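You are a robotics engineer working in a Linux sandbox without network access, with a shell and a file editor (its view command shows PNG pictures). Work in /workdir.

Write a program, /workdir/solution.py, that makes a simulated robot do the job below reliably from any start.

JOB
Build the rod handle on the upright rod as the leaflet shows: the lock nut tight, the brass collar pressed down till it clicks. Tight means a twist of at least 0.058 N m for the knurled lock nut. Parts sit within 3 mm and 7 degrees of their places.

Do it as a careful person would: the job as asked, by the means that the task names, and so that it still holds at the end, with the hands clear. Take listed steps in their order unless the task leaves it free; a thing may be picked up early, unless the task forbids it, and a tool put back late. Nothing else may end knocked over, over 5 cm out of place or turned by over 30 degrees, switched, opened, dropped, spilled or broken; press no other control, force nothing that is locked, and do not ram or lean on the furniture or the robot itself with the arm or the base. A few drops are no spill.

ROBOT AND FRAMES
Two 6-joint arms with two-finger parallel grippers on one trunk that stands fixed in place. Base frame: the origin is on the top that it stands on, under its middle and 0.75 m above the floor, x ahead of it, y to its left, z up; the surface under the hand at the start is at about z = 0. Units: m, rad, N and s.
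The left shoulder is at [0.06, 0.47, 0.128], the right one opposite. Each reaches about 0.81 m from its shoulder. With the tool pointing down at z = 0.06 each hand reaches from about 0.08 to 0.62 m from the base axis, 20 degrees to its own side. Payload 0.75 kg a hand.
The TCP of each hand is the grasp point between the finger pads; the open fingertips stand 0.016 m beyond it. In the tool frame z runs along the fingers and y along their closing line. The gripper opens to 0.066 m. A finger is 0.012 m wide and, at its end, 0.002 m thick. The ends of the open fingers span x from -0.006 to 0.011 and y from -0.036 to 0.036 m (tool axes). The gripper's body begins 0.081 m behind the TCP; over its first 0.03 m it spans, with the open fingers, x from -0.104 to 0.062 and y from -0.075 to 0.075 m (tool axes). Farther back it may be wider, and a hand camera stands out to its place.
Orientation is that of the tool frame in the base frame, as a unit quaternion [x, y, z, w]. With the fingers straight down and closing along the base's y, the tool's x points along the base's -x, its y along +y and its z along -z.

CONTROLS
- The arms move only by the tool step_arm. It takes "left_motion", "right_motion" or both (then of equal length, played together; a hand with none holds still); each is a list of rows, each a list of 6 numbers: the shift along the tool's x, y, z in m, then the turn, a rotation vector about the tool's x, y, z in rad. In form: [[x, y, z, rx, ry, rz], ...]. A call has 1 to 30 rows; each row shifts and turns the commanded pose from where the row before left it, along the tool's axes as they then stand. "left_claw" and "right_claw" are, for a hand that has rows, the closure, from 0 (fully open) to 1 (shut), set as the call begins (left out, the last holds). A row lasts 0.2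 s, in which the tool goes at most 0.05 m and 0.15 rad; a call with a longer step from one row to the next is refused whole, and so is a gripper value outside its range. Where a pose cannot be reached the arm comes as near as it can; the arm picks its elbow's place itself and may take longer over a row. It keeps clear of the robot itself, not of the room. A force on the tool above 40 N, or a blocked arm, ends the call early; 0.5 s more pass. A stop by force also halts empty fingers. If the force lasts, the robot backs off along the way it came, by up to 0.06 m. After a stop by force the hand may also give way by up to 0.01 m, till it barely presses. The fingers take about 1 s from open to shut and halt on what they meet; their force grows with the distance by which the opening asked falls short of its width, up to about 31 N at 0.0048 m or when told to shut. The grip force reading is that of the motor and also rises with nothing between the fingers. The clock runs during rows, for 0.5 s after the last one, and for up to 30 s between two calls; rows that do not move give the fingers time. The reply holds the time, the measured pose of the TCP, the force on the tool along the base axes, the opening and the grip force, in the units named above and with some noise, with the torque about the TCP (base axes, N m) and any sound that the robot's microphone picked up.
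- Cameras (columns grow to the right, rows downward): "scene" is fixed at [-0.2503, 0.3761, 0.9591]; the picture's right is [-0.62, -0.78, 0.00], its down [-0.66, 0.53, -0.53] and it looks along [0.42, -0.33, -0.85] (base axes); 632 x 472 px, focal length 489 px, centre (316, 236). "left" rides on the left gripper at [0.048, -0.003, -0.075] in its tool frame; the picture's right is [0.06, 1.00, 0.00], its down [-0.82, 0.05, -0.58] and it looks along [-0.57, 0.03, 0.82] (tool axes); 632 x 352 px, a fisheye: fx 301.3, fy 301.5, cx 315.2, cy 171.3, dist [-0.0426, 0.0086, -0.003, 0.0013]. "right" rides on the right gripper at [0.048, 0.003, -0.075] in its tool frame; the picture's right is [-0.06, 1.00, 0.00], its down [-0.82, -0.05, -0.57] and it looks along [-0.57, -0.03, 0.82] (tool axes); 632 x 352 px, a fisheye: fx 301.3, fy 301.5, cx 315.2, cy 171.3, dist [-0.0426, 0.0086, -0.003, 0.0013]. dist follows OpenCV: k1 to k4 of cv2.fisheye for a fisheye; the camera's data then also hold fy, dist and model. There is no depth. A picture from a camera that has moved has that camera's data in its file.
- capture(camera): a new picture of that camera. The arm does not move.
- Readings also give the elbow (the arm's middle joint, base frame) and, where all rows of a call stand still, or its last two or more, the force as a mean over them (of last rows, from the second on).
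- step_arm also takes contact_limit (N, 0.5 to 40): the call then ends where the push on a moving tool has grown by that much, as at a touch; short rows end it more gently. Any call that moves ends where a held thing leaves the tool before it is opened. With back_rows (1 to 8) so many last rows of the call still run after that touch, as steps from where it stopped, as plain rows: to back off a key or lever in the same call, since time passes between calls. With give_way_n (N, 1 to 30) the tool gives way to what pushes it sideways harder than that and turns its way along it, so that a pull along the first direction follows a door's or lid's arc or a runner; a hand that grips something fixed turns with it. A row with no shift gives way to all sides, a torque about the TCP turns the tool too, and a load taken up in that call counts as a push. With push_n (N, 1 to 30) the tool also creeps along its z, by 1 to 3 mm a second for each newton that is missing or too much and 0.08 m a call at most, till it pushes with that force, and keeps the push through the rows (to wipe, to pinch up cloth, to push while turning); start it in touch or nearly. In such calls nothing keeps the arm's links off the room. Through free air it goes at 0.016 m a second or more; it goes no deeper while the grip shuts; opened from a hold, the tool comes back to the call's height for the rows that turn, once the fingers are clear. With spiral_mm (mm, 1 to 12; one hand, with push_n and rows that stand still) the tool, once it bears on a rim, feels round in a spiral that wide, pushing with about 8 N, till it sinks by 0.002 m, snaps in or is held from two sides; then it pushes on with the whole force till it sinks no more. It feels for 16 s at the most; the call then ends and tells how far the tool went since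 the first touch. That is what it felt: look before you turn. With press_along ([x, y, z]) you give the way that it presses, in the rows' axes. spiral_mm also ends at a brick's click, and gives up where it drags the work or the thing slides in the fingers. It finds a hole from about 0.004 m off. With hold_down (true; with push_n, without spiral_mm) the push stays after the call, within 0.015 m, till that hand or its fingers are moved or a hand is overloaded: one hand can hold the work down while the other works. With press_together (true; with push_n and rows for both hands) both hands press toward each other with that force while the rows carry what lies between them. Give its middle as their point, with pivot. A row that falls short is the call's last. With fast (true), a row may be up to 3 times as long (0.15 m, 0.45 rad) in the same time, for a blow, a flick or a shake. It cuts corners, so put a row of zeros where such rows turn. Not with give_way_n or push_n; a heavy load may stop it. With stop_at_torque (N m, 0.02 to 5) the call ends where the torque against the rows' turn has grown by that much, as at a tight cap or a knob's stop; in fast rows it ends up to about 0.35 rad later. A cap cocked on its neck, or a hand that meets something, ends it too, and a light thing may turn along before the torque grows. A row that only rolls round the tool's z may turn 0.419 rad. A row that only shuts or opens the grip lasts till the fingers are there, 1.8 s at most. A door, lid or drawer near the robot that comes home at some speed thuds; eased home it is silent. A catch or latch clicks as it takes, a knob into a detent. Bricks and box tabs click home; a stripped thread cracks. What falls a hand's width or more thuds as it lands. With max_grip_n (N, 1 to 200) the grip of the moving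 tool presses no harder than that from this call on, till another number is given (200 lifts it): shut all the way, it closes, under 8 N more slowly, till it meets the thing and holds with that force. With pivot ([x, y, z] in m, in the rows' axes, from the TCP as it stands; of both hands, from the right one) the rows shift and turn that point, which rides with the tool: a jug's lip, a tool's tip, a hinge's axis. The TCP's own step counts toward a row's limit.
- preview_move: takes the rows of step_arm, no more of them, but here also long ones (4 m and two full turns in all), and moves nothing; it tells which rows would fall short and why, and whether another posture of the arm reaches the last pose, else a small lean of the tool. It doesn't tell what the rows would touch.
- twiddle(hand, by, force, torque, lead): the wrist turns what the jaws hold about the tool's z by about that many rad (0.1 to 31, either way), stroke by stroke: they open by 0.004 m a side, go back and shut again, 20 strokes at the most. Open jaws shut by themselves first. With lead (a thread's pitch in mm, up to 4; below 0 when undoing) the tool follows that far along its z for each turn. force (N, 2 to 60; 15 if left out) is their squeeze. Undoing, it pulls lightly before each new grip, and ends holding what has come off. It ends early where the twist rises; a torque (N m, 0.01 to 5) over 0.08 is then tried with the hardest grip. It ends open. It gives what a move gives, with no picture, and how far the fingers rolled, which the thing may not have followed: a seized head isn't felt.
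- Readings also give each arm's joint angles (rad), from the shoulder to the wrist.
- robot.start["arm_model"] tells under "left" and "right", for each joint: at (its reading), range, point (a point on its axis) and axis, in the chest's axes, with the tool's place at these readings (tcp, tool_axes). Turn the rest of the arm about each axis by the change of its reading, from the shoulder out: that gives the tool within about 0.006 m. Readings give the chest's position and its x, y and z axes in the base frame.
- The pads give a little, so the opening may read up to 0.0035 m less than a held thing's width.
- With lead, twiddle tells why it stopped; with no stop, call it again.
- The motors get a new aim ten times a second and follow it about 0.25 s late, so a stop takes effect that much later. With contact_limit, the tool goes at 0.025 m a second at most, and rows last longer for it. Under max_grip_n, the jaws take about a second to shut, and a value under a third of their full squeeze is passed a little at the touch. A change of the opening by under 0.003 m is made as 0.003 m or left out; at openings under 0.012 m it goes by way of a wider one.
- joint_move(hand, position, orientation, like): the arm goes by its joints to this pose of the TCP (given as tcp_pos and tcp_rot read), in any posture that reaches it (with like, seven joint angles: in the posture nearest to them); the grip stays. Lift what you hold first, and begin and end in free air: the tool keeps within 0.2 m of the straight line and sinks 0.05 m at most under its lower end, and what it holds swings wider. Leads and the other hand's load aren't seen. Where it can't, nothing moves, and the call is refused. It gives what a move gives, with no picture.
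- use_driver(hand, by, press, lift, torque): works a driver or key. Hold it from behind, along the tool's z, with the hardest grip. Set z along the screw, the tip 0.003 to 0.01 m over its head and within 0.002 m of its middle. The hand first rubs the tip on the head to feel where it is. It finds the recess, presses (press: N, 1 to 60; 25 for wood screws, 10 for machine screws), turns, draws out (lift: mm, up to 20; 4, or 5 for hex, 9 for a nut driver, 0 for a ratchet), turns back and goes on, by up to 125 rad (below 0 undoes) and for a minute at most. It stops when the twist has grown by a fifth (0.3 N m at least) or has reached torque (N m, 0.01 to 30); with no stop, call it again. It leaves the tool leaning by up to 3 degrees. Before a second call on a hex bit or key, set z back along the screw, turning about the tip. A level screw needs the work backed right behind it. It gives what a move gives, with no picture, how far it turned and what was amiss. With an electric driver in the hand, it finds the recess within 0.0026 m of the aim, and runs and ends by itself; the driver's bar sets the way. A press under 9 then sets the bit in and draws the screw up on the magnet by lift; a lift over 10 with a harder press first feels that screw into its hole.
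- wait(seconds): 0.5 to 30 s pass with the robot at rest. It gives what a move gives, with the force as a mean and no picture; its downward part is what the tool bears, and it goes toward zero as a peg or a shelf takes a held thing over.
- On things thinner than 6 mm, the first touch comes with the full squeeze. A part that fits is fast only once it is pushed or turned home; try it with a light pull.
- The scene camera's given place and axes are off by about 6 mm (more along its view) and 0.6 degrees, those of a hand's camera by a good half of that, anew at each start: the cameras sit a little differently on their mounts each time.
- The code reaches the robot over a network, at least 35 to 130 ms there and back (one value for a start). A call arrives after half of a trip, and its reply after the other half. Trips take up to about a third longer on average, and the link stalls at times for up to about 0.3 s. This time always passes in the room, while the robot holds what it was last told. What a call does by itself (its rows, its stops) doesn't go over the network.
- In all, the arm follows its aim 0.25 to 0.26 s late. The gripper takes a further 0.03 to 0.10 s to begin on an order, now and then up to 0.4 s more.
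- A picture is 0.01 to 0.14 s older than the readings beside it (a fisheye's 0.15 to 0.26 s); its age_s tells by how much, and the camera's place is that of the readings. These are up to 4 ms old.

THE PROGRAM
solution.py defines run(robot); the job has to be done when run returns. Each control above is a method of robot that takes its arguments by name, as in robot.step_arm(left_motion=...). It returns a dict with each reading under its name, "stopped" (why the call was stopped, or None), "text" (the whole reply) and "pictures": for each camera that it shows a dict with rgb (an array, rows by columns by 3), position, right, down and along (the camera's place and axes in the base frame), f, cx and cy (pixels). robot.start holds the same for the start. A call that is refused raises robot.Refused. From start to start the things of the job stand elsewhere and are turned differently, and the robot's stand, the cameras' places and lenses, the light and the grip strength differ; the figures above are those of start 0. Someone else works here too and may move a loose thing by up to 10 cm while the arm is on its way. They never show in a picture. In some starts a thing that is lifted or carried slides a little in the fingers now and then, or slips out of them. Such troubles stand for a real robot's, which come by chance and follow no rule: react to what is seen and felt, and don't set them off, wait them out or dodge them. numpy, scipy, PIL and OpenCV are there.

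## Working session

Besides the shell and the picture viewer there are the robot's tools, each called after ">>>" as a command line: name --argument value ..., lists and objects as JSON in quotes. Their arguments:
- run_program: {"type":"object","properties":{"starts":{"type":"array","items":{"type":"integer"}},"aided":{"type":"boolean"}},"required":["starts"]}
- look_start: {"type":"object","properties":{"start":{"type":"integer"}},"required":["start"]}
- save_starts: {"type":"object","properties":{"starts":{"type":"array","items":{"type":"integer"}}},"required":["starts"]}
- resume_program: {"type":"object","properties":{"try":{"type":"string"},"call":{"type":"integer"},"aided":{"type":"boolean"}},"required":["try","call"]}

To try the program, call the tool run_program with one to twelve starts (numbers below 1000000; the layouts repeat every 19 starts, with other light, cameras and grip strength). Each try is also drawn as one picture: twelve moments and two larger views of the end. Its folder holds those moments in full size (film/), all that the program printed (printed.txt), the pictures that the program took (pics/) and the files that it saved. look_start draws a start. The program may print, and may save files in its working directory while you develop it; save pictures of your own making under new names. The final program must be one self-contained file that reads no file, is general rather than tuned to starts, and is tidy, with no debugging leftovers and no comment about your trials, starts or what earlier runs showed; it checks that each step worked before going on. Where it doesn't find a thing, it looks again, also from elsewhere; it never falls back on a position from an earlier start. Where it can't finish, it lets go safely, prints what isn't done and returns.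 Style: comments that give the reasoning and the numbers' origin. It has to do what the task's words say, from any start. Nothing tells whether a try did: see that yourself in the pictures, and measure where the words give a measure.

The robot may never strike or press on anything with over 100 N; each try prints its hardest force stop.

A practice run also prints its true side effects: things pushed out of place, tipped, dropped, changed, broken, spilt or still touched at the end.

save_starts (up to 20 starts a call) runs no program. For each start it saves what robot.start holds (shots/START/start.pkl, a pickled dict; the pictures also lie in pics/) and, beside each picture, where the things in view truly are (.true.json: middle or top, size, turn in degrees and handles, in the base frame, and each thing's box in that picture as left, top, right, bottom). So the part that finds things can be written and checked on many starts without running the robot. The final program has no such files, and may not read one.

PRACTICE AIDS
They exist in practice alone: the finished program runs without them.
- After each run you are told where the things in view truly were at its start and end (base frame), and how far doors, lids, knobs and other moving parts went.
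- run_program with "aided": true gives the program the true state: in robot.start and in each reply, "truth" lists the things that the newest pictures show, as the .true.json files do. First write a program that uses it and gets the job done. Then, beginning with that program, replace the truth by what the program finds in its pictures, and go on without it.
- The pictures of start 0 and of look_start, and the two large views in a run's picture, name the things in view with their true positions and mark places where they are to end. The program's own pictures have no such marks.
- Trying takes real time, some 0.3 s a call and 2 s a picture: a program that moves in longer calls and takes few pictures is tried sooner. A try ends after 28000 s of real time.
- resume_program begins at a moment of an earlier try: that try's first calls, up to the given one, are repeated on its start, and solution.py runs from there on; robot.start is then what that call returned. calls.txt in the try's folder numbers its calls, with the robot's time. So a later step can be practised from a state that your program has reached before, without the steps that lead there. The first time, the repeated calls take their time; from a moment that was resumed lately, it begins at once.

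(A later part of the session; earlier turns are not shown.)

```bash
cd /workdir && cat src/40_arm.py src/50_room.py
```

```text
# ---------------------------------------------------------------------------------------------
# The arms
# ---------------------------------------------------------------------------------------------

# Link lengths from robot.start['arm_model'].
SHOULDER = np.array([0.06, 0.47, 0.128])
UPPER_ARM, FOREARM, WRIST_TO_TCP = np.array([0.0595, 0.0, 0.30]), 0.30, 0.20
# The joints' ranges less a margin. The elbow stays bent, since a stretched arm reads its friction
# as a large force, and the wrist bends to one side only, which keeps it off its singularity.
JOINT_LOW = np.array([-2.6, -1.6, 0.55, -2.93, 0.2, -2.93])
JOINT_HIGH = np.array([2.6, 1.15, 3.02, 2.93, 2.12, 2.93])
FULL_OPENING = 0.066
# The cameras' nominal mounts (task text): position and rotation vector in the tool frame.
MOUNTS = {'left': ([0.048, -0.0029, -0.0746], [-0.4902, -0.4610, 1.4598]),
          'right': ([0.048, 0.0029, -0.0746], [-0.4688, -0.4979, 1.5747])}
# Friction: half of the way that a joint's command goes on reversing before the joint follows.
PLAY = np.array([2.5, 15.0, 6.0, 3.0, 3.5, 3.0]) / 1000
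# Expected size of what the calibration finds: the joints' zeros, their sag per metre of
# overhang, the base's place, and the camera's place and turn on its mount.
ERROR_SPREAD = np.repeat([0.04, 0.02, 0.015, 0.002, 0.004, 0.006], [6, 6, 2, 1, 3, 3])


class Arm:
    """One arm: its kinematics, its calibration and its moves. Poses are those of the fingers."""

    def __init__(self, robot, name, base):
        self.robot, self.name, self.base = robot, name, base
        self.side = 1 if name == 'left' else -1
        self.shoulder = SHOULDER * [1, self.side, 1]
        self.mount = (np.array(MOUNTS[name][0]), rotation(MOUNTS[name][1]))
        self.camera_on_hand = self.mount
        self.errors = np.zeros(len(ERROR_SPREAD))
        self.sightings = []  # (joints, camera position, camera axes, weight)
        self.touch_up = (np.zeros(3), np.eye(3))  # what the last picture adds to the model
        self.slack = np.zeros(6)  # where each joint's command stands within its play
        self.held = None  # the part in the fingers, in the hand's frame
        self.heard = ''
        self.read(robot.start)
        self.aim = self.joints.copy()

    # Kinematics -------------------------------------------------------------------------------

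    def chain(self, q):
        """TCP, tool axes, elbow and wrist in the base frame, for one or many postures."""
        q, mirror = np.moveaxis(q, -1, 0), -self.side
        axes = about(2, mirror * q[0]) @ about(1, q[1])
        elbow = self.shoulder + axes @ UPPER_ARM
        axes = axes @ about(1, q[2])
        wrist = elbow + axes[..., 2] * FOREARM
        axes = axes @ about(2, mirror * q[3]) @ about(1, q[4]) @ about(2, mirror * q[5])
        return wrist + axes[..., 2] * WRIST_TO_TCP, axes, elbow, wrist

    def unchain(self, tcp, axes):
        """The inverse of chain; out of reach, the elbow comes out stretched."""
        mirror, upper = -self.side, norm(UPPER_ARM)
        crook = np.arctan2(UPPER_ARM[0], UPPER_ARM[2])
        w = tcp - axes[:, 2] * WRIST_TO_TCP - self.shoulder
        bend = np.arccos(np.clip((w @ w - upper ** 2 - FOREARM ** 2) / (2 * upper * FOREARM), -1, 1))
        heading = np.arctan2(w[1], w[0])
        pitch = (np.arctan2(norm(w[:2]), w[2])
                 - np.arctan2(FOREARM * np.sin(bend), upper + FOREARM * np.cos(bend)))
        m = (about(2, heading) @ about(1, pitch + bend)).T @ axes
        return np.array([mirror * heading, pitch - crook, bend + crook,
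                         mirror * np.arctan2(m[1, 2], m[0, 2]), np.arccos(np.clip(m[2, 2], -1, 1)),
                         mirror * np.arctan2(m[2, 1], -m[2, 0])])

    @staticmethod
    def _misreading(q, errors):
        """How far the joints truly are from their readings: a zero error and a sag."""
        forearm = q[..., 1] + q[..., 2]
        s, c = np.sin(forearm), np.cos(forearm)
        s3, c3, s4, c4 = np.sin(q[..., 3]), np.cos(q[..., 3]), np.sin(q[..., 4]), np.cos(q[..., 4])
        elbow = FOREARM * s + WRIST_TO_TCP / 3 * (s * c4 + c * s4 * c3)
        overhang = np.stack([0 * s, 0.45 * np.sin(q[..., 1] + 0.2) + elbow, elbow,
                             -WRIST_TO_TCP * s * s4 * s3, WRIST_TO_TCP * (c * s4 + s * c4 * c3),
                             0 * s], -1)
        return errors[:6] + errors[6:12] * overhang

    def camera_model(self, q, errors):
        tcp, axes = self.chain(q + self._misreading(q, errors))[:2]
        position, turn = nudged(self.mount, errors[15:])
        return ((tcp + axes @ position) @ self.base[1].T + self.base[0] + errors[12:15],
                self.base[1] @ axes @ turn)

    def hand(self, q=None):
        """The hand's true pose now, or at the given joint readings."""
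        position, axes = compose(self.camera_model(self.joints if q is None else q, self.errors),
                                 inverse(self.camera_on_hand))
        return position @ self.touch_up[1].T + self.touch_up[0], self.touch_up[1] @ axes

    def solve(self, pose):
        """The joint readings at which the hand truly has this pose, or None."""
        base = compose(self.touch_up, (self.base[0] + self.errors[12:15], self.base[1]))
        camera = compose(inverse(base), compose(pose, self.camera_on_hand))
        q = true = self.unchain(*compose(camera, inverse(nudged(self.mount, self.errors[15:]))))
        for _ in range(2):
            q = true - self._misreading(q, self.errors)
        return q if np.all(q > JOINT_LOW) and np.all(q < JOINT_HIGH) else None

    def line(self, start, end, step):
        """Postures along the straight way between two poses, or None."""
        turn = rotation_vector(end[1] @ start[1].T)
        count = int(max(norm(end[0] - start[0]) / step, norm(turn) / 0.08)) + 1
        way = [self.solve(nudged(start, np.r_[end[0] - start[0], turn] * t))
               for t in np.arange(1, count + 1) / count]
        if any(q is None for q in way) or np.any(abs(np.diff(way, axis=0)) > 1):
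            return None
        return np.array(way)

    # Seeing -----------------------------------------------------------------------------------

    def look(self, bare_from, doubt=0.0015, picture=None):
        """Takes a picture, locates it on the bench and improves the arm's model with it."""
        if picture is None:
            picture = self.snap()
        view = View(picture, self.camera_model(self.joints, self.errors))
        hand = compose(view.pose, inverse(self.camera_on_hand))
        for corners in (FINGER_BLADE, FINGER_KNUCKLE):
            for side in (-1, 1):
                finger = finger_points(corners, self.opening, side) @ hand[1].T + hand[0]
                view.free[view.silhouette(finger, 3)] = 0
        rows, columns = np.indices(view.free.shape)
        view.free[np.hypot(columns - view.middle[0], rows - view.middle[1]) > 305] = 0  # lens rim
        unblocked = view.free.copy()
        if self.held:
            view.free[view.silhouette(self.held.moved(hand).rims(), 6)] = 0
        information, view.matches = locate_camera(view, doubt, bare_from)
        view.free = unblocked
        if view.matches > 40:
            # The model itself is good to about 0.5 mm and 1.5 mrad.
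            spread = (np.linalg.inv(information + np.eye(6))
                      + np.diag(np.repeat([0.0005, 0.0015], 3) ** 2))
            weight = np.linalg.cholesky(np.linalg.inv(spread)).T
            self.sightings.append((self.joints, *view.pose, weight))
            self._calibrate()
        self.touch_up = compose(view.pose, inverse(self.camera_model(self.joints, self.errors)))
        return view

    def snap(self):
        self.read(self.robot.wait(seconds=0.5))  # pictures are up to 0.26 s old
        return self.robot.capture(camera=self.name)['pictures'][self.name]

    def _calibrate(self):
        q, positions, axes, weights = (np.array(column) for column in zip(*self.sightings))

        def residuals(errors):
            position, turn = self.camera_model(q, errors)
            miss = np.c_[position - positions, rotation_vector(turn @ axes.transpose(0, 2, 1))]
            return np.r_[(weights @ miss[..., None]).ravel(), errors / ERROR_SPREAD]

        self.errors = least_squares(residuals, self.errors, x_scale=ERROR_SPREAD, loss='soft_l1',
                                    f_scale=2, max_nfev=25).x

    # Moving -----------------------------------------------------------------------------------

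    def read(self, reply):
        axes = Rotation.from_quat(reply[self.name + '_tcp_rot']).as_matrix()
        # The TCP is read more finely than the joints are.
        self.joints = self.unchain(np.array(reply[self.name + '_tcp_pos']), axes)
        self.opening = reply[self.name + '_opening']
        self.reply = reply

    def send(self, aims, **options):
        """Commands these joint aims, one a row, or more rows where one would be too long."""
        rows = []
        for aim in aims:
            count = 0
            while True:
                count += 1
                tcp, axes = self.chain(np.linspace(self.aim, aim, count + 1))[:2]
                back = axes[:-1].transpose(0, 2, 1)
                shifts = (back @ np.diff(tcp, axis=0)[..., None])[..., 0]
                turns = rotation_vector(back @ axes[1:])
                if norm(shifts).max() < 0.045 and norm(turns).max() < 0.145:
                    break
            rows += np.c_[shifts, turns].tolist()
            self.aim = aim
        for i in range(0, len(rows), 30):
            self.read(self.robot.step_arm(**{self.name + '_motion': rows[i:i + 30]}, **options))
            if self.reply['stopped']:
                self.restart()
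                raise Trouble('the arm stopped: ' + str(self.reply['stopped']))

    def restart(self):
        """After a stop or a skill of the robot's own, the command goes on from where it stands."""
        self.aim, self.slack = self.joints.copy(), np.zeros(6)

    def follow(self, way, **options):
        """Goes through the postures, taking up each joint's play where it reverses."""
        aims, aim, last, slack = [], self.aim, self.joints, self.slack
        for q in way:
            wanted = np.where(abs(q - last) > 3e-4, np.sign(q - last) * PLAY, slack)
            aim = aim + (q - last) + (wanted - slack)
            aims.append(aim)
            last, slack = q, wanted
        self.send(aims, **options)
        self.slack = np.clip(slack + last - self.joints, -PLAY, PLAY)

    def glide(self, pose, step=0.015, **options):
        """Goes straight to the pose, `step` a row."""
        way = self.line(self.hand(), pose, step)
        if way is None:
            raise Trouble('a straight move is out of reach')
        self.follow(way, **options)

    def settle(self, pose, point, within, tries=8):
        """Brings a point of the hand to where the pose has it, `within` (x, y, z). The last
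        millimetres are left to the joints with little friction, at the cost of a slight turn."""
        goal = pose[0] + pose[1] @ point

        def miss(q):
            position, axes = self.hand(q)
            return np.r_[(position + axes @ point - goal) / within,
                         rotation_vector(axes @ pose[1].T) / 0.02]

        for _ in range(tries):
            now = miss(self.joints)
            if abs(now).max() < 1:
                return True
            slope = np.array([miss(self.joints + e) - now for e in np.eye(6) * 1e-5]).T / 1e-5
            step = -np.linalg.solve(slope.T @ slope + np.diag((PLAY / 1.2e-4) ** 2), slope.T @ now)
            step[abs(step) < PLAY / 8] = 0
            self.follow([self.joints + 0.8 * step])
        return abs(miss(self.joints)).max() < 1

    def grip(self, opening, **options):
        """Sets the fingers and waits for them: about 1 s, and up to 0.5 s till they begin."""
        closure = float(np.clip(1 - opening / FULL_OPENING, 0, 1))
        self.send([self.aim] * 5, **{self.name + '_claw': closure}, **options)


# ---------------------------------------------------------------------------------------------
# Keeping clear of things
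# ---------------------------------------------------------------------------------------------

# The hand as balls (x, y, z, radius) in its own frame, from the task's extents and side views.
HAND_BALLS = np.array(
    [(0.052, 0, -0.079, 0.013), (0.03, 0, -0.088, 0.012)]  # camera and its stalk
    + [(x, y, -0.093, 0.02) for x in (-0.016, 0.016) for y in (-0.06, -0.03, 0, 0.03, 0.06)]
    + [(x, y, z, 0.016) for x, z in ((-0.09, -0.115), (-0.06, -0.13)) for y in (-0.015, 0.015)]
    + [(0, 0, -0.13, 0.036), (0, 0, -0.165, 0.036), (0, 0, -0.2, 0.042)])
# A finger likewise, with y counted outward from its gripping face.
FINGER_BALLS = np.array(
    [(x, 0.001, 0.0145, 0.0015) for x in (-0.001, 0.007)]
    + [(x, 0.002, 0.005, 0.003) for x in (-0.001, 0.008)]
    + [(x, 0.003, -0.008, 0.005) for x in (-0.002, 0.010)]
    + [(x, 0.005, -0.025, 0.008) for x in (-0.003, 0.012)]
    + [(x, 0.008, -0.05, 0.013) for x in (-0.005, 0.018)] + [(0.003, 0.008, -0.07, 0.018)])
TRAVEL_GAP = 0.025  # a travelling hand strays up to 1.5 cm from its way


def to_upright(points, centre, radius, top):
    """Distance to a cylinder that stands on the table."""
    aside, above = norm(points[..., :2] - centre[:2]) - radius, points[..., 2] - top
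    return np.where((aside > 0) & (above > 0), np.hypot(aside, above), np.maximum(aside, above))


def to_segment(points, a, b):
    t = np.clip(((points - a) * (b - a)).sum(-1) / ((b - a) ** 2).sum(-1), 0, 1)
    return norm(points - a - t[..., None] * (b - a))


class Room:
    """What is known to stand about, and ways round it."""

    def __init__(self, base):
        self.base = base
        self.loose = []          # parts that lie about
        self.top = FLANGE_TOP    # of what is on the rod
        self.leaflet = None      # the middle of its foot, and the way that it leans back

    def clearance(self, arm, q, opening, fingers=True, spare=None, rod=True):
        """The least gap between the arm in each posture and anything but the part `spare`."""
        position, axes = arm.hand(q)
        balls = [HAND_BALLS]
        if fingers:
            balls += [np.c_[finger_points(FINGER_BALLS[:, :3], opening, side), FINGER_BALLS[:, 3]]
                      for side in (-1, 1)]
        if fingers and arm.held:
            balls += [np.r_[arm.held.centre + arm.held.axis * 0.7 * h, r][None]
                      for h, r in arm.held.shape.profile]
        balls = np.vstack(balls)
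        hand = position[:, None] + balls[:, :3] @ axes.transpose(0, 2, 1)
        elbow, wrist = (p[:, None] @ self.base[1].T + self.base[0] for p in arm.chain(q)[2:])
        points = np.concatenate([hand, wrist + (elbow - wrist) * np.c_[[0.15, 0.3, 0.5, 0.7]]], 1)
        gaps = [points[..., 2]]
        for plate in (BOARD, STAND):
            beyond = abs(points) - plate
            gaps.append(norm(np.maximum(beyond, 0)) + np.minimum(beyond.max(-1), 0))
        if rod:
            gaps += [to_upright(points, 0 * UP, ROD_RADIUS, ROD_TOP),
                     to_upright(points, 0 * UP, 0.016, self.top)]
        # The trunk's foot and mast, then each arm's base plate and first link (scene pictures).
        gaps += [to_upright(points, self.base[0], r, top) for r, top in ((0.055, 0.11), (0.035, 2))]
        for side in (-1, 1):
            shoulder = self.base[0] + self.base[1] @ (SHOULDER * [1, side, 1])
            gaps += [to_upright(points, shoulder, r, top) for r, top in ((0.11, 0.015), (0.065, 0.17))]
        for part in self.loose:
            if part is not spare:
                local = (points - part.centre) @ frame_on(part.axis)
                gaps.append(to_upright(abs(local), 0 * UP, part.shape.radius, part.shape.height / 2))
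        if self.leaflet:
            gaps.append(to_leaflet(points, self.leaflet))
        least = (np.min(gaps, axis=0) - np.r_[balls[:, 3], [0.04] * 4]).min(1)
        shoulder = self.base[0] + self.base[1] @ arm.shoulder
        return np.minimum(least, (to_segment(hand, shoulder, elbow) - balls[:, 3] - 0.035).min(1))

    def route(self, arm, goal):
        """Postures to pass on the way to the goal: the shortest free way over a few raised and
        some random ones, testing a leg only when it is needed."""
        nodes = [arm.joints, goal]
        for position, axes in (arm.hand(), arm.hand(goal)):
            nodes += [arm.solve((position + UP * rise, axes)) for rise in (0.04, 0.08, 0.14, 0.22)]
        chance = np.random.default_rng(0)
        for t in chance.uniform(size=120):
            q = nodes[0] + t * (goal - nodes[0]) + chance.normal(size=6) * chance.uniform(0.1, 0.5)
            nodes.append(np.clip(q, JOINT_LOW, JOINT_HIGH))
        nodes = np.array([q for q in nodes if q is not None])
        gaps = self.clearance(arm, nodes, arm.opening)
        keep = (gaps > TRAVEL_GAP) & (arm.hand(nodes)[0][:, 2] < 0.42) | (np.arange(len(nodes)) < 2)
        nodes, gaps = nodes[keep], gaps[keep]
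        lever = np.array([0.45, 0.45, 0.4, 0.2, 0.2, 0.1])  # m that the hand goes for a rad
        lengths = norm((nodes[:, None] - nodes) * lever) + 0.02
        while True:
            total, before = dijkstra(lengths, indices=0, return_predecessors=True)
            if np.isinf(total[1]):
                raise Trouble('there is no free way')
            path = [1]
            while path[0]:
                path.insert(0, before[path[0]])
            for a, b in zip(path, path[1:]):
                t = np.linspace(0, 1, int(lengths[a, b] / 0.008) + 2)
                gap = self.clearance(arm, nodes[a] + np.outer(t, nodes[b] - nodes[a]), arm.opening)
                # Near a tight end of the way, the gap need only widen away from that end.
                needed = np.minimum(gaps[a] + 0.15 * t * lengths[a, b],
                                    gaps[b] + 0.15 * (1 - t) * lengths[a, b]) - 0.004
                if np.any(gap < np.minimum(needed, TRAVEL_GAP)):
                    lengths[a, b] = lengths[b, a] = 0
                    break
            else:
                return nodes[path]

    def travel(self, arm, goal, **options):
        """Takes the arm to the posture, round everything."""
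        corners = self.route(arm, goal)
        way = []
        for a, b in zip(corners, corners[1:]):
            # A first small step takes up the joints' play before the leg begins.
            way += [a + (b - a) * 0.02, b]
        arm.follow(way, **options)


LEAFLET_WIDTH, LEAFLET_HEIGHT, LEAFLET_LEAN = 0.42, 0.265, np.radians(22)


def to_leaflet(points, leaflet):
    """Distance to the wedge that the standing leaflet fills."""
    foot, back = leaflet
    d = points - foot
    return np.max([d @ (UP * np.sin(LEAFLET_LEAN) - back * np.cos(LEAFLET_LEAN)),
                   abs(d @ np.cross(UP, back)) - LEAFLET_WIDTH / 2,
                   d[..., 2] - LEAFLET_HEIGHT], axis=0)
```

```bash
cd /workdir && cat dev/e3.py dev/rec.py dev/mont.py
```

```text
NAMES={s.name:k for k,s in SHAPES.items()}
def true_parts(truth,y0):
    return [(Part(NAMES[t['name']],np.array(t['centre'])-[0.183,y0,0],UP.copy()),t) for t in truth if t['name'] in NAMES]
def view_pose(arm,eye,heading,lean):
    axes=leaning(heading,lean); return (np.array(eye)-axes@arm.camera_on_hand[0],axes)
def run(robot):
    y0=0; D=np.radians
    base=inverse(find_bench(robot.start['pictures']['scene'])); dbg(base)
    room=Room(base); arms=[Arm(robot,n,base) for n in('left','right')]
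    room.loose=[p for p,t in true_parts(robot.truth,y0)]; room.leaflet=(np.array([0.19,-0.27,0]),np.array([1.,0,0]))
    for a in arms:
        p,R=a.hand(); a.park=a.solve((np.array([0.08,a.side*0.47,0.3]),leaning(np.pi,0)))
        room.travel(a,a.park)
    for a in arms:
        for k,(eye,hd,ln) in enumerate([((0.02,0.06,0.40),110,42),((0.02,0.1,0.38),180,35),((0.02,0.26,0.3),190,35),((0.04,0.15,0.25),150,35),((0.0,0.2,0.2),100,50)]):
            room.travel(a,a.solve(view_pose(a,np.array(eye)*[1,a.side,1],-a.side*D(hd),D(ln))))
            pic=a.snap()
            if k==0:
                a.camera_on_hand=locate_on_hand([View(p,a.mount) for p in(pic,robot.start['pictures'][a.name])],a.opening); dbg('coh',a.camera_on_hand[0])
            a.look(room.top,[0.015,0.008,0.005,0.003,0.003][k],pic)
        dbg((a.errors*1e3).round(1))
        room.travel(a,a.park)
    last=None
    for kind in ORDER[:9]:
        part=[p for p in room.loose if p.kind==kind][0]
        a=arms[0] if part.centre[1]>0 else arms[1]
        if last is not None and last is not a: room.travel(last,last.park)
        last=a; op=2*part.shape.radius+0.02; best=None
        for hd in D(np.arange(0,360,10)):
            R=leaning(hd,D(45)); f=np.array([np.cos(hd),np.sin(hd),0])
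            low=part.foot+UP*(0.045 if kind=='seat' else 0.002)+f*0.003
            g=(low-R@np.array(FINGER_TIP_LOW),R); hov=(g[0]+UP*0.045,R)
            way=a.line(hov,g,0.015)
            if way is None or a.solve(hov) is None: continue
            c=room.clearance(a,way,op,spare=part).min(); c2=room.clearance(a,way,op,False,spare=part).min()
            sc=min(c,0.002)*5+min(c2,0.01)-0.002*abs(way[0][3:]-[0.6,1.1,2.1]).sum()
            if best is None or sc>best[0]: best=(sc,g,hov,c,c2,hd)
        sc,g,hov,c,c2,hd=best; dbg('PICK',kind,part.centre,a.name,np.degrees(hd),c,c2)
        room.travel(a,a.solve(hov),**{a.name+'_claw':1-op/0.066}); dbg('err',(a.hand()[0]-hov[0])*1e3)
        a.look(room.top)
        mid=(g[0]+UP*0.015,g[1]); a.glide(mid); dbg('err',(a.hand()[0]-mid[0])*1e3); a.look(room.top)
        dbg(a.settle(mid,0*UP,np.array([1.5,1.5,3])/1e3))
        a.glide(g,0.005); dbg('err',(a.hand()[0]-g[0])*1e3); dbg(a.settle(g,0*UP,np.array([1.,1.,1])/1e3),(a.hand()[0]-g[0])*1e3)
        a.grip(0); dbg('open',a.opening,a.reply[a.name+'_gripper_force'],(a.hand()[0]-g[0])*1e3)
        a.held=part.moved(inverse(a.hand())); a.held.centre[1]=0; room.loose.remove(part)
        a.glide(hov); a.look(room.top)
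        def rep(tag):
            e=a.held.moved(a.hand()); tp=[x for x in true_parts(robot.truth,y0) if x[0].kind==kind]
            if tp:
                p,t=min(tp,key=lambda x:norm(x[0].centre-e.centre)); dbg(tag,'est',e.centre,'true',p.centre,t['tilt'],'F',a.reply[a.name+'_ft_force'])
        rep('lifted')
        R=leaning(-a.side*D(110),D(45)); R=swing(R@a.held.axis,UP)@R; f=unit(R[:,2]*[1,1,0])
        at=lambda z,back=0:(UP*z-f*back-R@a.held.foot,R)
        room.travel(a,a.solve(at(ROD_TOP+0.02,0.035))); a.look(room.top); rep('near')
        a.glide(at(ROD_TOP+0.008,0.026)); a.look(room.top); rep('near2')
        a.glide(at(ROD_TOP+0.006),0.008); dbg('foot',a.held.moved(a.hand()).foot)
        dbg(a.settle(at(ROD_TOP+0.003),a.held.foot,np.array([.5,.5,1.5])/1e3),a.held.moved(a.hand()).foot); a.look(room.top); rep('over')
        a.glide(at(ROD_TOP-0.012),0.003); dbg('foot',a.held.moved(a.hand()).foot); a.look(room.top); rep('in')
        n=len(ORDER)-len(room.loose)
        z=ROD_TOP-0.06 if n<=2 else room.top+0.003
        a.glide(at(z),0.01); dbg('foot',a.held.moved(a.hand()).foot); a.look(room.top); rep('down')
        if kind in('hood','nut'):
            dbg(a.settle(at(room.top+0.003),a.held.foot,np.array([.4,.4,1.5])/1e3),a.held.moved(a.hand()).foot)
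            a.glide(at(room.top-0.008),0.003); dbg('foot',a.held.moved(a.hand()).foot); a.look(room.top); rep('on seat')
        a.grip(op); held=a.held; a.held=None
        p,R=a.hand(); a.glide((p-f*0.04+UP*0.02,R)); a.look(room.top)
        robot.capture(camera='scene')
        dbg('STACK',[(p.kind,p.centre,t['tilt'],t['foot_top_z']) for p,t in true_parts(robot.truth,y0) if norm(p.centre[:2])<0.02][-2:])
        if kind not in('hood','nut'): room.top+=part.shape.height

# ---- development only ----
import pickle, time, traceback, zlib
np.set_printoptions(suppress=True, linewidth=200, precision=4)
LOG = []
T0 = time.time()
class Rec:
    def __init__(s, robot):
        s._r = robot; s.start = robot.start; s.Refused = robot.Refused; s.truth = robot.start.get('truth'); s.n = 0; s.t = 0
    def __getattr__(s, name):
        def call(**kw):
            r = getattr(s._r, name)(**kw); s.n += 1; s.t = r.get('time', s.t)
            if name == 'capture' and r.get('truth'): s.truth = r['truth']
            LOG.append(dict(call=name, kw=kw, n=s.n, r={k: v for k, v in r.items() if k != 'pictures'}))
            ex = [l for l in r['text'].split('\n') if not l.startswith(('left_', 'right_', 'time', 'chest', 'right joints', 'left joints', 'taken'))]
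            if ex: dbg('   >>', name, ex)
            return r
        return call
DBG = open('debug.txt', 'w')
REC = None
def dbg(*a):
    print(f'[{REC.n} {REC.t:.0f}s {time.time()-T0:.0f}r]', *a, file=DBG, flush=True)
_look = Arm.look
def look(self, bare_from, doubt=0.0015, picture=None):
    if picture is None: picture = self.snap()
    before = self.camera_model(self.joints, self.errors)
    v = _look(self, bare_from, doubt, picture)
    v.n = REC.n
    LOG.append(dict(call='view', n=REC.n, arm=self.name, picture=picture, pose=v.pose, before=before, free=np.packbits(v.free), truth=REC.truth, held=self.held and (self.held.kind, self.held.centre, self.held.axis),
                    hand=self.hand(), joints=self.joints, opening=self.opening, top=bare_from, base=self.base, coh=self.camera_on_hand, matches=v.matches))
    dbg('   look', self.name, 'matches', v.matches, 'corr', ((v.pose[0] - before[0]) * 1e3).round(1), np.degrees(rotation_vector(v.pose[1] @ before[1].T)).round(2))
    return v
Arm.look = look
_run = run
def run(robot):
    global REC
    REC = Rec(robot)
    try: _run(REC)
    finally: pickle.dump(LOG, open('log.pkl', 'wb'))
import cv2,sys,numpy as np
def mont(ims,out,cols=3,s=1,gamma=0.7):
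    ims=[cv2.imread(i) if isinstance(i,str) else i for i in ims]
    H=max(i.shape[0] for i in ims); W=max(i.shape[1] for i in ims)
    ims=[np.pad(i,((0,H-i.shape[0]),(0,W-i.shape[1]),(0,0))) for i in ims]
    while len(ims)%cols: ims.append(ims[0]*0)
    m=np.vstack([np.hstack(ims[i:i+cols]) for i in range(0,len(ims),cols)])
    m=(255*(m/255.)**gamma).astype(np.uint8)
    if s!=1: m=cv2.resize(m,None,fx=s,fy=s,interpolation=cv2.INTER_CUBIC if s>1 else cv2.INTER_AREA)
    cv2.imwrite(out,m)
if __name__=='__main__':
    mont(sys.argv[3:],'v/a.png',int(sys.argv[1]),float(sys.argv[2]))
```

>>> run_program --starts '[9]' --aided true

```text
start 9: the program ran to its end; ended at 395 s after 386 calls; force stops 0; side effects: none; picture: runs/007_start9/film.png
truly, at the start (base frame, m): rubber butt ring middle [0.208, 0.194, 0.016], turned -106.0 degrees; pale cork ring middle [0.151, 0.155, 0.016], turned -173.0 degrees; pale cork ring middle [0.277, 0.255, 0.016], turned -11.0 degrees; dark cork ring middle [0.034, 0.162, 0.006], turned 71.0 degrees; pale cork ring middle [0.335, 0.115, 0.006], turned 176.0 degrees; dark cork ring middle [0.088, 0.233, 0.016], turned -105.0 degrees; reel seat middle [0.285, -0.074, 0.043], turned 75.0 degrees; sliding hood middle [0.205, -0.253, 0.017], turned 115.0 degrees; dark cork ring middle [0.279, 0.077, 0.016], turned 3.0 degrees; pale cork ring middle [0.03, 0.324, 0.006], turned 59.0 degrees; cork nose cone middle [0.275, -0.208, 0.02], turned 70.0 degrees; knurled lock nut middle [0.097, -0.215, 0.016], turned -88.0 degrees; brass collar middle [0.205, -0.144, 0.015], turned -143.0 degrees; leaflet middle [0.478, -0.275, 0.133], turned -94.0 degrees; paint box middle [0.449, -0.69, 0.008], turned -175.0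 degrees; art brush middle [0.644, -0.682, 0.126], turned 108.0 degrees
truly, at the end (base frame, m): rubber butt ring middle [0.183, 0.0, 0.042], turned -63.0 degrees; pale cork ring middle [0.183, 0.0, 0.054], turned -115.0 degrees; pale cork ring middle [0.183, 0.0, 0.067], turned 0.0 degrees; dark cork ring middle [0.184, 0.0, 0.079], turned 132.0 degrees; pale cork ring middle [0.184, 0.0, 0.092], turned -163.0 degrees; dark cork ring middle [0.183, 0.0, 0.105], turned -55.0 degrees; reel seat middle [0.183, 0.0, 0.144], turned 69.0 degrees; sliding hood middle [0.184, 0.0, 0.156], turned 98.0 degrees; dark cork ring middle [0.279, 0.077, 0.016], turned 2.0 degrees; pale cork ring middle [0.03, 0.324, 0.006], turned 59.0 degrees; cork nose cone middle [0.275, -0.208, 0.02], turned 70.0 degrees; knurled lock nut middle [0.183, 0.0, 0.173], turned -128.0 degrees; brass collar middle [0.205, -0.144, 0.015], turned -143.0 degrees; rod stand middle [0.183, 0.0, 0.125], turned -90.0 degrees; rod work board middle [0.183, 0.0, 0.008], turned -90.0 degrees; leaflet middle [0.478, -0.275, 0.133], turned -94.0 degrees
```

```bash
cd /workdir && cut -c1-220 runs/007_start9/debug.txt | head -150
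```

```text
[0 0s 0r] (array([-0.186, -0.014,  0.   ]), array([[ 1.,  0.,  0.],
       [-0.,  1.,  0.],
       [ 0.,  0.,  1.]]))
[5 8s 11r] coh [ 0.0447 -0.0064 -0.0673]
[5 8s 11r]    look left matches 443 corr [11.1 16.2 -5.3] [-0.19  1.87 -1.1 ]
[8 12s 17r]    look left matches 369 corr [-4.5  2.  -0. ] [ 0.42 -0.5   0.22]
[11 15s 22r]    look left matches 221 corr [-0.7 -1.6  0.1] [-0.11  0.55  0.27]
[14 19s 27r]    look left matches 237 corr [-1.4 -1.7 -0.1] [ 0.23 -0.2  -0.09]
[17 22s 31r]    look left matches 97 corr [-1.  -0.8  0.7] [-0.2  -0.   -0.15]
[17 22s 31r] [-12.5  -0.7  -0.   28.5  29.9 -12.2  -0.   -5.7   1.7  -0.3  -1.5   0.    8.7  15.   -1.8  -1.9  -3.3   5.5  -4.3   3.6   0.6]
[21 31s 40r] coh [ 0.0457  0.0021 -0.0784]
[21 31s 40r]    look right matches 412 corr [9.  6.4 3.5] [-0.69  2.52 -1.  ]
[24 35s 46r]    look right matches 301 corr [3.7 4.2 1.4] [0.04 0.06 0.04]
[27 38s 50r]    look right matches 189 corr [ 1.4 -0.3 -0.1] [0.01 0.2  0.01]
[30 41s 55r]    look right matches 245 corr [-1.2  1.7 -0.1] [-0.27 -0.29 -0.03]
[33 45s 59r]    look right matches 89 corr [-0.3 -0.5 -0.1] [-0.1   0.02 -0.13]
[33 45s 59r] [-6.4 -5.8  5.  21.3 21.  30.5  0.  -1.4  0.6  0.5 -1.9  0.   7.8 13.2  0.3 -1.7 -0.2 -4.  -0.4 -0.6  0.7]
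[34 49s 62r] PICK rubber [0.025 0.194 0.016] left 220.0 0.0024091893665260755 0.02091425604336441
[35 52s 65r] err [2.7259 0.5624 1.5264]
[37 53s 67r]    look left matches 86 corr [-1.3  0.  -0.1] [-0.08 -0.01 -0.18]
[38 54s 69r] err [ 1.4603 -1.2321  0.6208]
[40 55s 72r]    look left matches 46 corr [-1.2 -0.1 -0.3] [-0.1  -0.1  -0.18]
[40 55s 72r] True
[41 56s 73r] err [ 0.2695 -0.2586  1.0437]
[42 57s 73r] True [ 0.1832 -0.2727  0.6415]
[43 59s 75r] open 0.0286 25.0 [ 0.073   0.3104 -0.887 ]
[46 62s 81r]    look left matches 80 corr [-0.5 -0.2 -0.3] [-0.07 -0.04 -0.05]
[46 62s 81r] lifted est [0.0237 0.1943 0.0617] true [0.024 0.194 0.062] 1 F [-2.3, 1.6, -9.6]
[49 65s 88r]    look left matches 152 corr [0.5 0.7 0.3] [-0.06  0.18  0.01]
[49 65s 88r] near est [0.0128 0.034  0.2633] true [0.012 0.034 0.263] 1 F [0.6, 1.1, -6.0]
[52 67s 92r]    look left matches 131 corr [-0.1  0.1  0.4] [0.01 0.02 0.12]
[52 67s 92r] near2 est [0.0099 0.0237 0.2543] true [0.009 0.023 0.254] 1 F [2.8, -2.3, 6.0]
[53 68s 94r] foot [-0.0005  0.0011  0.2414]
[57 72s 99r] True [ 0.0003 -0.0004  0.2416]
[59 73s 102r]    look left matches 153 corr [-0.3  0.1  0.6] [-0.    0.07  0.06]
[59 73s 102r] over est [ 0.     -0.0003  0.2484] true [ 0.    -0.001  0.248] 1 F [-2.2, 2.5, -7.3]
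[60 75s 105r] foot [ 0.001  -0.002   0.2377]
[62 76s 110r]    look left matches 160 corr [-0.2  0.1  0.1] [0.   0.03 0.02]
[62 76s 110r] in est [ 0.0009 -0.0015  0.2429] true [ 0.    -0.002  0.243] 1 F [2.6, -0.8, 14.7]
[63 78s 115r] foot [ 0.0001 -0.0044  0.2207]
[65 79s 120r]    look left matches 173 corr [-0.3  0.1  0.2] [-0.06 -0.02  0.02]
[65 79s 120r] down est [-0.     -0.0039  0.2261] true [-0.001 -0.002  0.236] 22 F [0.6, 2.2, 34.9]
[69 83s 128r]    look left matches 267 corr [-0.1 -0.2  0.1] [ 0.03  0.06 -0.02]
[70 83s 129r] STACK [('rubber', array([ 0.   , -0.001,  0.237]), 14, [0.226, 0.248])]
[70 83s 129r] PICK pale [-0.032  0.155  0.016] left 200.0 0.0020592022848993133 0.012811789065550982
[71 86s 131r] err [ 1.4737 -2.7917  2.4402]
[73 87s 134r]    look left matches 112 corr [-0.7 -0.1 -0.3] [ 0.01  0.05 -0.12]
[74 88s 135r] err [ 1.157  -2.2173  0.5079]
[76 89s 139r]    look left matches 60 corr [-0.3 -0.4  0.1] [-0.07  0.04  0.01]
[77 90s 140r] True
[78 91s 141r] err [-0.335  -0.3901  2.0659]
[86 98s 169r] False [-0.6748 -0.8616  1.869 ]
[87 100s 177r] open 0.0277 25.1 [ 1.1976 -4.6003 -0.3753]
[90 102s 185r]    look left matches 69 corr [-0.3 -0.2 -0.3] [0.01 0.08 0.01]
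[90 102s 185r] lifted est [-0.0295  0.1651  0.0495] true [-0.026  0.167  0.05 ] 3 F [-1.1, 1.6, -8.6]
[93 106s 193r]    look left matches 156 corr [ 0.5  0.5 -0. ] [-0.06  0.1   0.01]
[93 106s 193r] near est [0.0143 0.0361 0.2602] true [0.015 0.039 0.26 ] 1 F [1.5, -0.6, -5.9]
[96 108s 196r]    look left matches 132 corr [ 0.1  0.3 -0. ] [-0.03 -0.02 -0.03]
[96 108s 196r] near2 est [0.0083 0.0242 0.2532] true [0.009 0.027 0.253] 1 F [0.1, 1.0, 3.4]
[97 110s 198r] foot [-0.0016  0.0001  0.2453]
[102 114s 204r] True [ 0.0002 -0.0002  0.2408]
[104 115s 207r]    look left matches 143 corr [-0.1  0.1  0.4] [-0.02 -0.    0.09]
[104 115s 207r] over est [-0.0002 -0.0008  0.2484] true [0.001 0.002 0.249] 1 F [-5.3, 12.6, -6.5]
[105 117s 211r] foot [-0.0005 -0.0031  0.2316]
[107 118s 217r]    look left matches 142 corr [-0.3  0.1  0.2] [-0.01  0.06 -0.04]
[107 118s 217r] in est [-0.0005 -0.0029  0.2371] true [0.    0.    0.237] 1 F [0.8, -8.4, 7.3]
[108 120s 222r] foot [-0.0006 -0.003   0.182 ]
[110 121s 227r]    look left matches 119 corr [-0.3  0.1 -0.1] [-0.06  0.05 -0.03]
[110 121s 227r] down est [-0.0004 -0.0029  0.1875] true [0.    0.    0.188] 1 F [0.3, -8.6, 9.0]
[111 124s 231r]    >> step_arm ['heard: thud']
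[114 126s 235r]    look left matches 262 corr [-0.  -0.3  0.2] [0.11 0.02 0.05]
[115 126s 236r] STACK [('rubber', array([0.   , 0.   , 0.042]), 0, [0.036, 0.048]), ('pale', array([0.   , 0.   , 0.054]), 0, [0.048, 0.061])]
[115 126s 236r] PICK pale [0.094 0.255 0.016] left 239.99999999999997 0.002059199883581292 0.02619702786282181
[116 128s 239r] err [-1.1812 -0.4208  1.0596]
[118 130s 241r]    look left matches 66 corr [-0.1 -0.  -0.4] [ 0.   -0.03 -0.16]
[119 131s 243r] err [-0.1595  0.5922  1.664 ]
[121 132s 245r]    look left matches 57 corr [-0.2 -0.3 -0.5] [-0.01 -0.03 -0.14]
[121 132s 245r] True
[122 133s 247r] err [-0.5071  0.4286  0.8513]
[122 133s 247r] True [-0.5071  0.4286  0.8513]
[123 135s 251r] open 0.0278 24.8 [-0.9667  0.3131 -0.3351]
[126 138s 257r]    look left matches 61 corr [ 0.1 -0.1 -0.5] [ 0.01 -0.06 -0.07]
[126 138s 257r] lifted est [0.0918 0.2558 0.0615] true [0.092 0.256 0.062] 1 F [-2.8, -0.6, -8.2]
[129 142s 266r]    look left matches 152 corr [ 0.5  0.2 -0. ] [-0.08  0.08  0.07]
[129 142s 266r] near est [0.0149 0.0326 0.26  ] true [0.014 0.032 0.26 ] 1 F [1.3, 0.9, -5.7]
[132 144s 270r]    look left matches 129 corr [0.2 0.1 0.1] [ 0.03 -0.    0.06]
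[132 144s 270r] near2 est [0.0112 0.0248 0.2564] true [0.011 0.024 0.256] 0 F [2.1, -1.6, 6.6]
[133 145s 272r] foot [0.0006 0.0007 0.242 ]
[134 146s 272r] True [-0.0002  0.      0.241 ]
[136 147s 275r]    look left matches 149 corr [-0.2 -0.2  0.5] [-0.04  0.01  0.12]
[136 147s 275r] over est [-0.0005 -0.0008  0.2478] true [-0.001 -0.001  0.248] 1 F [0.6, 2.6, 1.8]
[137 149s 280r] foot [ 0.0007 -0.0019  0.2365]
[139 150s 285r]    look left matches 151 corr [-0.   0.   0.3] [-0.02 -0.02  0.09]
[139 150s 285r] in est [ 0.0011 -0.0012  0.2423] true [ 0.    -0.002  0.242] 1 F [3.6, -1.5, 15.7]
[140 154s 297r] foot [ 0.0017 -0.      0.0638]
[142 155s 302r]    look left matches 120 corr [-1.  -0.1 -0.1] [-0.07  0.04  0.  ]
[142 155s 302r] down est [0.0005 0.     0.0686] true [0.   0.   0.07] 4 F [3.4, -9.8, 6.4]
[146 160s 310r]    look left matches 149 corr [-0.8 -0.1 -0.3] [ 0.02  0.04 -0.04]
[147 160s 310r] STACK [('pale', array([0.   , 0.   , 0.054]), 0, [0.048, 0.061]), ('pale', array([0.   , 0.   , 0.067]), 0, [0.061, 0.073])]
[147 160s 310r] PICK dark [-0.149  0.162  0.006] left 190.0 0.0020592032754233685 0.006197024426630282
[148 163s 312r] err [2.0257 3.0014 0.5968]
[150 164s 315r]    look left matches 0 corr [0. 0. 0.] [0. 0. 0.]
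[151 165s 316r] err [-0.1153  1.8852 -1.4177]
[153 166s 318r]    look left matches 0 corr [0. 0. 0.] [0. 0. 0.]
[155 168s 319r] True
[156 169s 320r] err [ 0.3347 -1.9146  1.6973]
[159 172s 328r] True [-0.1138 -0.5739  0.4279]
[160 174s 334r] open 0.0287 24.7 [-0.2216 -0.0766  0.3287]
[163 176s 341r]    look left matches 0 corr [0. 0. 0.] [0. 0. 0.]
[163 176s 341r] lifted est [-0.1505  0.1659  0.0473] true [-0.151  0.167  0.048] 1 F [-1.1, 2.4, -8.8]
[166 180s 347r]    look left matches 154 corr [0.3 0.3 0.2] [0.02 0.03 0.07]
[166 180s 347r] near est [0.0104 0.0311 0.2626] true [0.01  0.031 0.262] 1 F [-6.2, 11.3, -6.5]
[169 182s 351r]    look left matches 134 corr [-0.1  0.3  0.2] [-0.02  0.04  0.01]
[169 182s 351r] near2 est [0.0082 0.022  0.2501] true [0.008 0.022 0.25 ] 0 F [1.1, -1.5, 6.3]
[170 183s 353r] foot [0.0054 0.0035 0.2424]
[178 190s 362r] False [ 0.0009 -0.0013  0.2419]
[180 191s 365r]    look left matches 152 corr [-0.1  0.2  0.1] [ 0.06 -0.01  0.15]
[180 191s 365r] over est [ 0.0009 -0.0011  0.248 ] true [ 0.001 -0.001  0.248] 0 F [7.1, -12.1, 4.6]
[181 192s 367r] foot [-0.0002 -0.0003  0.2338]
[183 193s 371r]    look left matches 149 corr [-0.1  0.2  0.4] [0.   0.02 0.02]
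[183 193s 371r] in est [-0.0004 -0.      0.2403] true [0.   0.   0.24] 1 F [4.3, -7.8, 4.3]
[184 197s 380r] foot [0.0013 0.     0.0755]
[186 198s 386r]    look left matches 123 corr [-0.8 -0.  -0.1] [-0.06  0.02  0.  ]
[186 198s 386r] down est [ 0.0006 -0.0002  0.0808] true [0.    0.    0.081] 1 F [0.9, -2.1, 5.3]
[190 203s 392r]    look left matches 170 corr [-0.5 -0.  -0.2] [ 0.04 -0.05  0.02]
[191 203s 393r] STACK [('pale', array([0.   , 0.   , 0.067]), 0, [0.061, 0.073]), ('dark', array([0.  , 0.  , 0.08]), 0, [0.073, 0.086])]
[191 203s 393r] PICK pale [0.152 0.115 0.006] left 230.0 0.0020591963993518056 0.016197013508958573
[192 205s 395r] err [-1.5374  1.2674  1.7479]
[194 206s 398r]    look left matches 15 corr [ 0.2  0.  -0.5] [-0.01 -0.09 -0.  ]
[195 208s 398r] err [ 3.3519 -1.5027  1.307 ]
[197 209s 401r]    look left matches 0 corr [0. 0. 0.] [0. 0. 0.]
[199 210s 402r] True
[200 212s 403r] err [-0.7818  0.6019  0.2114]
[200 212s 403r] True [-0.7818  0.6019  0.2114]
[201 214s 405r] open 0.0289 25.0 [-0.0124 -0.3215  0.1548]
[204 216s 410r]    look left matches 12 corr [ 0.2  0.  -0.6] [-0.01 -0.1  -0.  ]
[204 216s 410r] lifted est [0.1497 0.1169 0.0465] true [0.149 0.117 0.047] 1 F [-1.1, 1.5, -7.0]
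[207 219s 415r]    look left matches 159 corr [ 0.5  0.4 -0.1] [-0.04  0.11  0.05]
[207 219s 415r] near est [0.0098 0.033  0.2617] true [0.009 0.033 0.263] 1 F [0.7, 0.1, -5.8]
[210 221s 418r]    look left matches 135 corr [-0.  -0.1  0.4] [-0.06 -0.01  0.02]
[210 221s 418r] near2 est [0.0071 0.0235 0.2553] true [0.007 0.023 0.256] 0 F [0.1, 0.9, 3.7]
[211 223s 420r] foot [-0.0016  0.0004  0.2434]
[214 225s 422r] True [0.0002 0.0001 0.242 ]
[216 226s 426r]    look left matches 151 corr [-0.2 -0.   0.1] [-0.    0.04  0.02]
[216 226s 426r] over est [0.     0.0003 0.2478] true [0.    0.    0.249] 1 F [-1.5, 0.4, 1.6]
[217 228s 428r] foot [ 0.0002 -0.0004  0.2292]
[219 229s 432r]    look left matches 143 corr [-0.1  0.3  0.1] [0.04 0.01 0.03]
[219 229s 432r] in est [ 0.0004 -0.0001  0.2351] true [0.    0.    0.236] 1 F [1.0, -1.0, 6.7]
[220 233s 440r] foot [0.0013 0.0005 0.0894]
[222 234s 445r]    look left matches 122 corr [-0.2 -0.1  0. ] [-0.    0.09 -0.03]
```

View /workdir/runs/007_start9/film.png

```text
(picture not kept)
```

```bash
cd /workdir && cut -c1-220 runs/007_start9/debug.txt | sed -n '151,400p' | grep -v ' look ' 
```

```text
[222 234s 445r] down est [0.001  0.0001 0.0952] true [0.    0.    0.096] 0 F [0.8, -5.8, 5.7]
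[227 239s 452r] STACK [('dark', array([0.  , 0.  , 0.08]), 0, [0.073, 0.086]), ('pale', array([0.   , 0.   , 0.092]), 0, [0.086, 0.099])]
[227 239s 452r] PICK dark [-0.095  0.233  0.016] left 200.0 0.002059205647822493 0.016197025577477743
[228 241s 454r] err [ 0.291  -4.4093  3.6454]
[231 244s 457r] err [-0.4304  0.8597  1.2521]
[233 245s 460r] True
[234 246s 461r] err [-0.5713  1.4402  1.0262]
[236 248s 462r] True [-0.0505 -0.2595  0.0913]
[237 250s 464r] open 0.0289 25.8 [ 0.6027 -0.2381 -0.4621]
[240 252s 468r] lifted est [-0.0968  0.2334  0.0627] true [-0.097  0.234  0.063] 0 F [-0.8, 1.5, -8.8]
[243 256s 474r] near est [0.0105 0.0334 0.2605] true [0.01  0.033 0.26 ] 0 F [-3.9, 7.4, -3.2]
[246 258s 478r] near2 est [0.0089 0.0238 0.2542] true [0.009 0.024 0.254] 0 F [-0.2, 1.0, 4.1]
[247 259s 479r] foot [-0.001  -0.0008  0.2443]
[251 262s 482r] True [-0.0001  0.0001  0.2408]
[253 263s 485r] over est [-0.0002  0.0001  0.2467] true [0.    0.    0.247] 0 F [1.7, -2.7, 6.6]
[254 265s 487r] foot [ 0.0008 -0.0005  0.2266]
[256 266s 492r] in est [ 0.0003 -0.0004  0.2323] true [0.    0.    0.232] 0 F [0.5, -2.1, 6.0]
[257 270s 498r] foot [ 0.0015 -0.      0.0983]
[259 271s 503r] down est [ 0.001  -0.0002  0.1047] true [0.    0.    0.105] 0 F [2.3, -1.9, 7.4]
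[264 276s 512r] STACK [('pale', array([0.   , 0.   , 0.092]), 0, [0.086, 0.099]), ('dark', array([0.   , 0.   , 0.105]), 0, [0.099, 0.111])]
[265 279s 514r] PICK seat [ 0.102 -0.074  0.043] right 119.99999999999999 0.015260350485042741 0.015260350485042741
[266 283s 516r] err [ 2.8409 -3.6789 -3.3895]
[269 285s 519r] err [ 0.7446 -0.2291  0.1603]
[271 286s 521r] True
[272 288s 522r] err [0.4784 0.9428 0.5706]
[272 288s 522r] True [0.4784 0.9428 0.5706]
[273 290s 526r] open 0.018 25.1 [-0.0831  0.6687 -1.4021]
[276 292s 532r] lifted est [ 0.1021 -0.0749  0.0872] true [ 0.102 -0.075  0.088] 0 F [1.2, 1.2, -7.5]
[279 296s 537r] near est [ 0.0084 -0.032   0.2941] true [ 0.008 -0.031  0.294] 0 F [0.5, -2.1, -7.1]
[282 298s 541r] near2 est [ 0.0072 -0.0249  0.2804] true [ 0.007 -0.024  0.28 ] 0 F [0.1, -1.9, 2.0]
[283 299s 543r] foot [-0.0002 -0.0026  0.2421]
[284 300s 544r] True [-0.0001 -0.0003  0.2435]
[286 301s 547r] over est [-0.0005  0.0003  0.2768] true [-0.001  0.001  0.277] 0 F [-2.9, -7.5, -2.3]
[287 303s 551r] foot [0.0004 0.0009 0.2285]
[289 304s 557r] in est [0.0007 0.0006 0.261 ] true [0.    0.001 0.261] 2 F [0.6, 1.8, 5.2]
[290 307s 568r] foot [ 0.0009 -0.0004  0.115 ]
[292 308s 574r] down est [0.0004 0.0002 0.148 ] true [0.    0.    0.148] 1 F [-2.5, -1.8, 7.4]
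[297 313s 582r] STACK [('dark', array([0.   , 0.   , 0.105]), 0, [0.098, 0.111]), ('seat', array([0.   , 0.   , 0.144]), 0, [0.111, 0.177])]
[297 313s 582r] PICK hood [ 0.022 -0.253  0.017] right 130.0 0.00240918882870565 0.026547013663591863
[298 315s 584r] err [3.6264 4.501  4.9214]
[301 318s 587r] err [ 2.0242 -0.3648  2.6868]
[304 320s 591r] True
[305 321s 592r] err [-0.2981 -0.6229 -0.1918]
[305 321s 592r] True [-0.2981 -0.6229 -0.1918]
[306 323s 598r] open 0.0253 24.8 [-0.3872 -0.2229 -0.2917]
[309 326s 604r] lifted est [ 0.0206 -0.2541  0.062 ] true [ 0.02  -0.254  0.062] 0 F [-0.6, -0.4, -8.7]
[312 329s 610r] near est [ 0.0109 -0.033   0.2557] true [ 0.011 -0.033  0.256] 1 F [1.6, -0.3, -6.6]
[315 331s 614r] near2 est [ 0.0084 -0.0232  0.2544] true [ 0.009 -0.023  0.254] 0 F [-3.7, -8.5, -2.8]
[316 333s 616r] foot [-0.001  -0.0001  0.2447]
[319 335s 619r] True [-0.0003  0.0003  0.2406]
[321 336s 622r] over est [0.0004 0.0008 0.2469] true [0.    0.001 0.246] 1 F [6.9, 11.0, 3.2]
[322 338s 624r] foot [ 0.0004 -0.0002  0.2264]
[324 339s 626r] in est [ 0.0003 -0.001   0.2326] true [ 0.001 -0.001  0.232] 0 F [4.5, 8.3, 0.8]
[325 341s 628r] foot [ 0.0018 -0.0001  0.1796]
[327 342s 631r] down est [ 0.0019 -0.0005  0.1853] true [0.002 0.    0.185] 0 F [2.4, 1.4, 5.7]
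[335 348s 644r] False [ 0.0005 -0.0002  0.1785]
[336 350s 646r] foot [-0.     -0.0001  0.1685]
[338 351s 650r] on seat est [-0.0005 -0.0002  0.1749] true [0.    0.    0.175] 0 F [2.0, 1.9, 5.6]
[343 355s 658r] STACK [('seat', array([0.   , 0.   , 0.144]), 0, [0.111, 0.177]), ('hood', array([0.   , 0.   , 0.156]), 0, [0.149, 0.163])]
[343 355s 658r] PICK nut [-0.086 -0.215  0.016] right 150.0 0.002909188448221607 0.01704701224209685
[344 358s 660r] err [4.3324 2.1779 4.8254]
[347 360s 664r] err [1.4864 0.0848 1.961 ]
[349 361s 666r] True
[350 363s 668r] err [-0.3963 -0.431   0.042 ]
[350 363s 668r] True [-0.3963 -0.431   0.042 ]
[351 365s 673r] open 0.0269 24.9 [-0.8017 -0.3359 -0.2681]
[354 367s 678r] lifted est [-0.0876 -0.2164  0.0621] true [-0.088 -0.217  0.062] 0 F [-1.0, -0.7, -9.5]
[357 370s 683r] near est [ 0.006  -0.0317  0.2604] true [ 0.006 -0.031  0.26 ] 1 F [-5.9, -10.3, -5.5]
[360 373s 688r] near2 est [ 0.0076 -0.0238  0.2505] true [ 0.008 -0.023  0.25 ] 0 F [1.9, 0.5, 5.9]
[361 374s 690r] foot [-0.0011  0.      0.2416]
[365 378s 694r] True [-0.0004  0.0001  0.2412]
[367 379s 697r] over est [-0.0004 -0.0006  0.2464] true [0.    0.    0.246] 1 F [3.4, 6.5, -1.0]
[368 380s 699r] foot [-0.0007  0.0007  0.2267]
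[370 382s 702r] in est [-0.0006  0.0007  0.2322] true [-0.001  0.001  0.232] 0 F [5.3, 9.5, 2.6]
[371 383s 705r] foot [0.0004 0.0003 0.1778]
[373 384s 708r] down est [ 0.0005 -0.0001  0.1825] true [0.001 0.    0.182] 0 F [-0.3, 0.0, 2.6]
[378 388s 712r] True [-0.     -0.0002  0.1784]
[379 390s 717r] foot [0.0005 0.0006 0.1689]
[381 391s 725r] on seat est [0.     0.0004 0.1731] true [0.    0.    0.173] 0 F [0.3, -0.7, 5.1]
[386 395s 733r] STACK [('hood', array([0.001, 0.   , 0.156]), 0, [0.149, 0.163]), ('nut', array([0.   , 0.   , 0.173]), 0, [0.167, 0.178])]
```

```bash
cd /workdir && ls runs/007_start9 runs/007_start9/pics | head -30; head -20 runs/007_start9/calls.txt
```

```text
runs/007_start9:
calls.txt
debug.txt
film
film.png
log.pkl
pics
printed.txt
solution.py

runs/007_start9/pics:
000_left.json
000_left.png
000_right.json
000_right.png
000_scene.json
000_scene.png
006_left.json
006_left.png
010_left.json
010_left.png
013_left.json
013_left.png
017_left.json
017_left.png
020_left.json
020_left.png
025_right.json
025_right.png
029_right.json
1 2.0 s step_arm
2 3.6 s step_arm
3 7.0 s step_arm
4 8.1 s wait
5 8.2 s capture
6 11.2 s step_arm
7 12.3 s wait
8 12.4 s capture
9 14.3 s step_arm
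10 15.4 s wait
11 15.5 s capture
12 17.6 s step_arm
13 18.6 s wait
14 18.7 s capture
15 21.0 s step_arm
16 22.0 s wait
17 22.1 s capture
18 26.2 s step_arm
19 29.6 s step_arm
20 30.6 s wait
```

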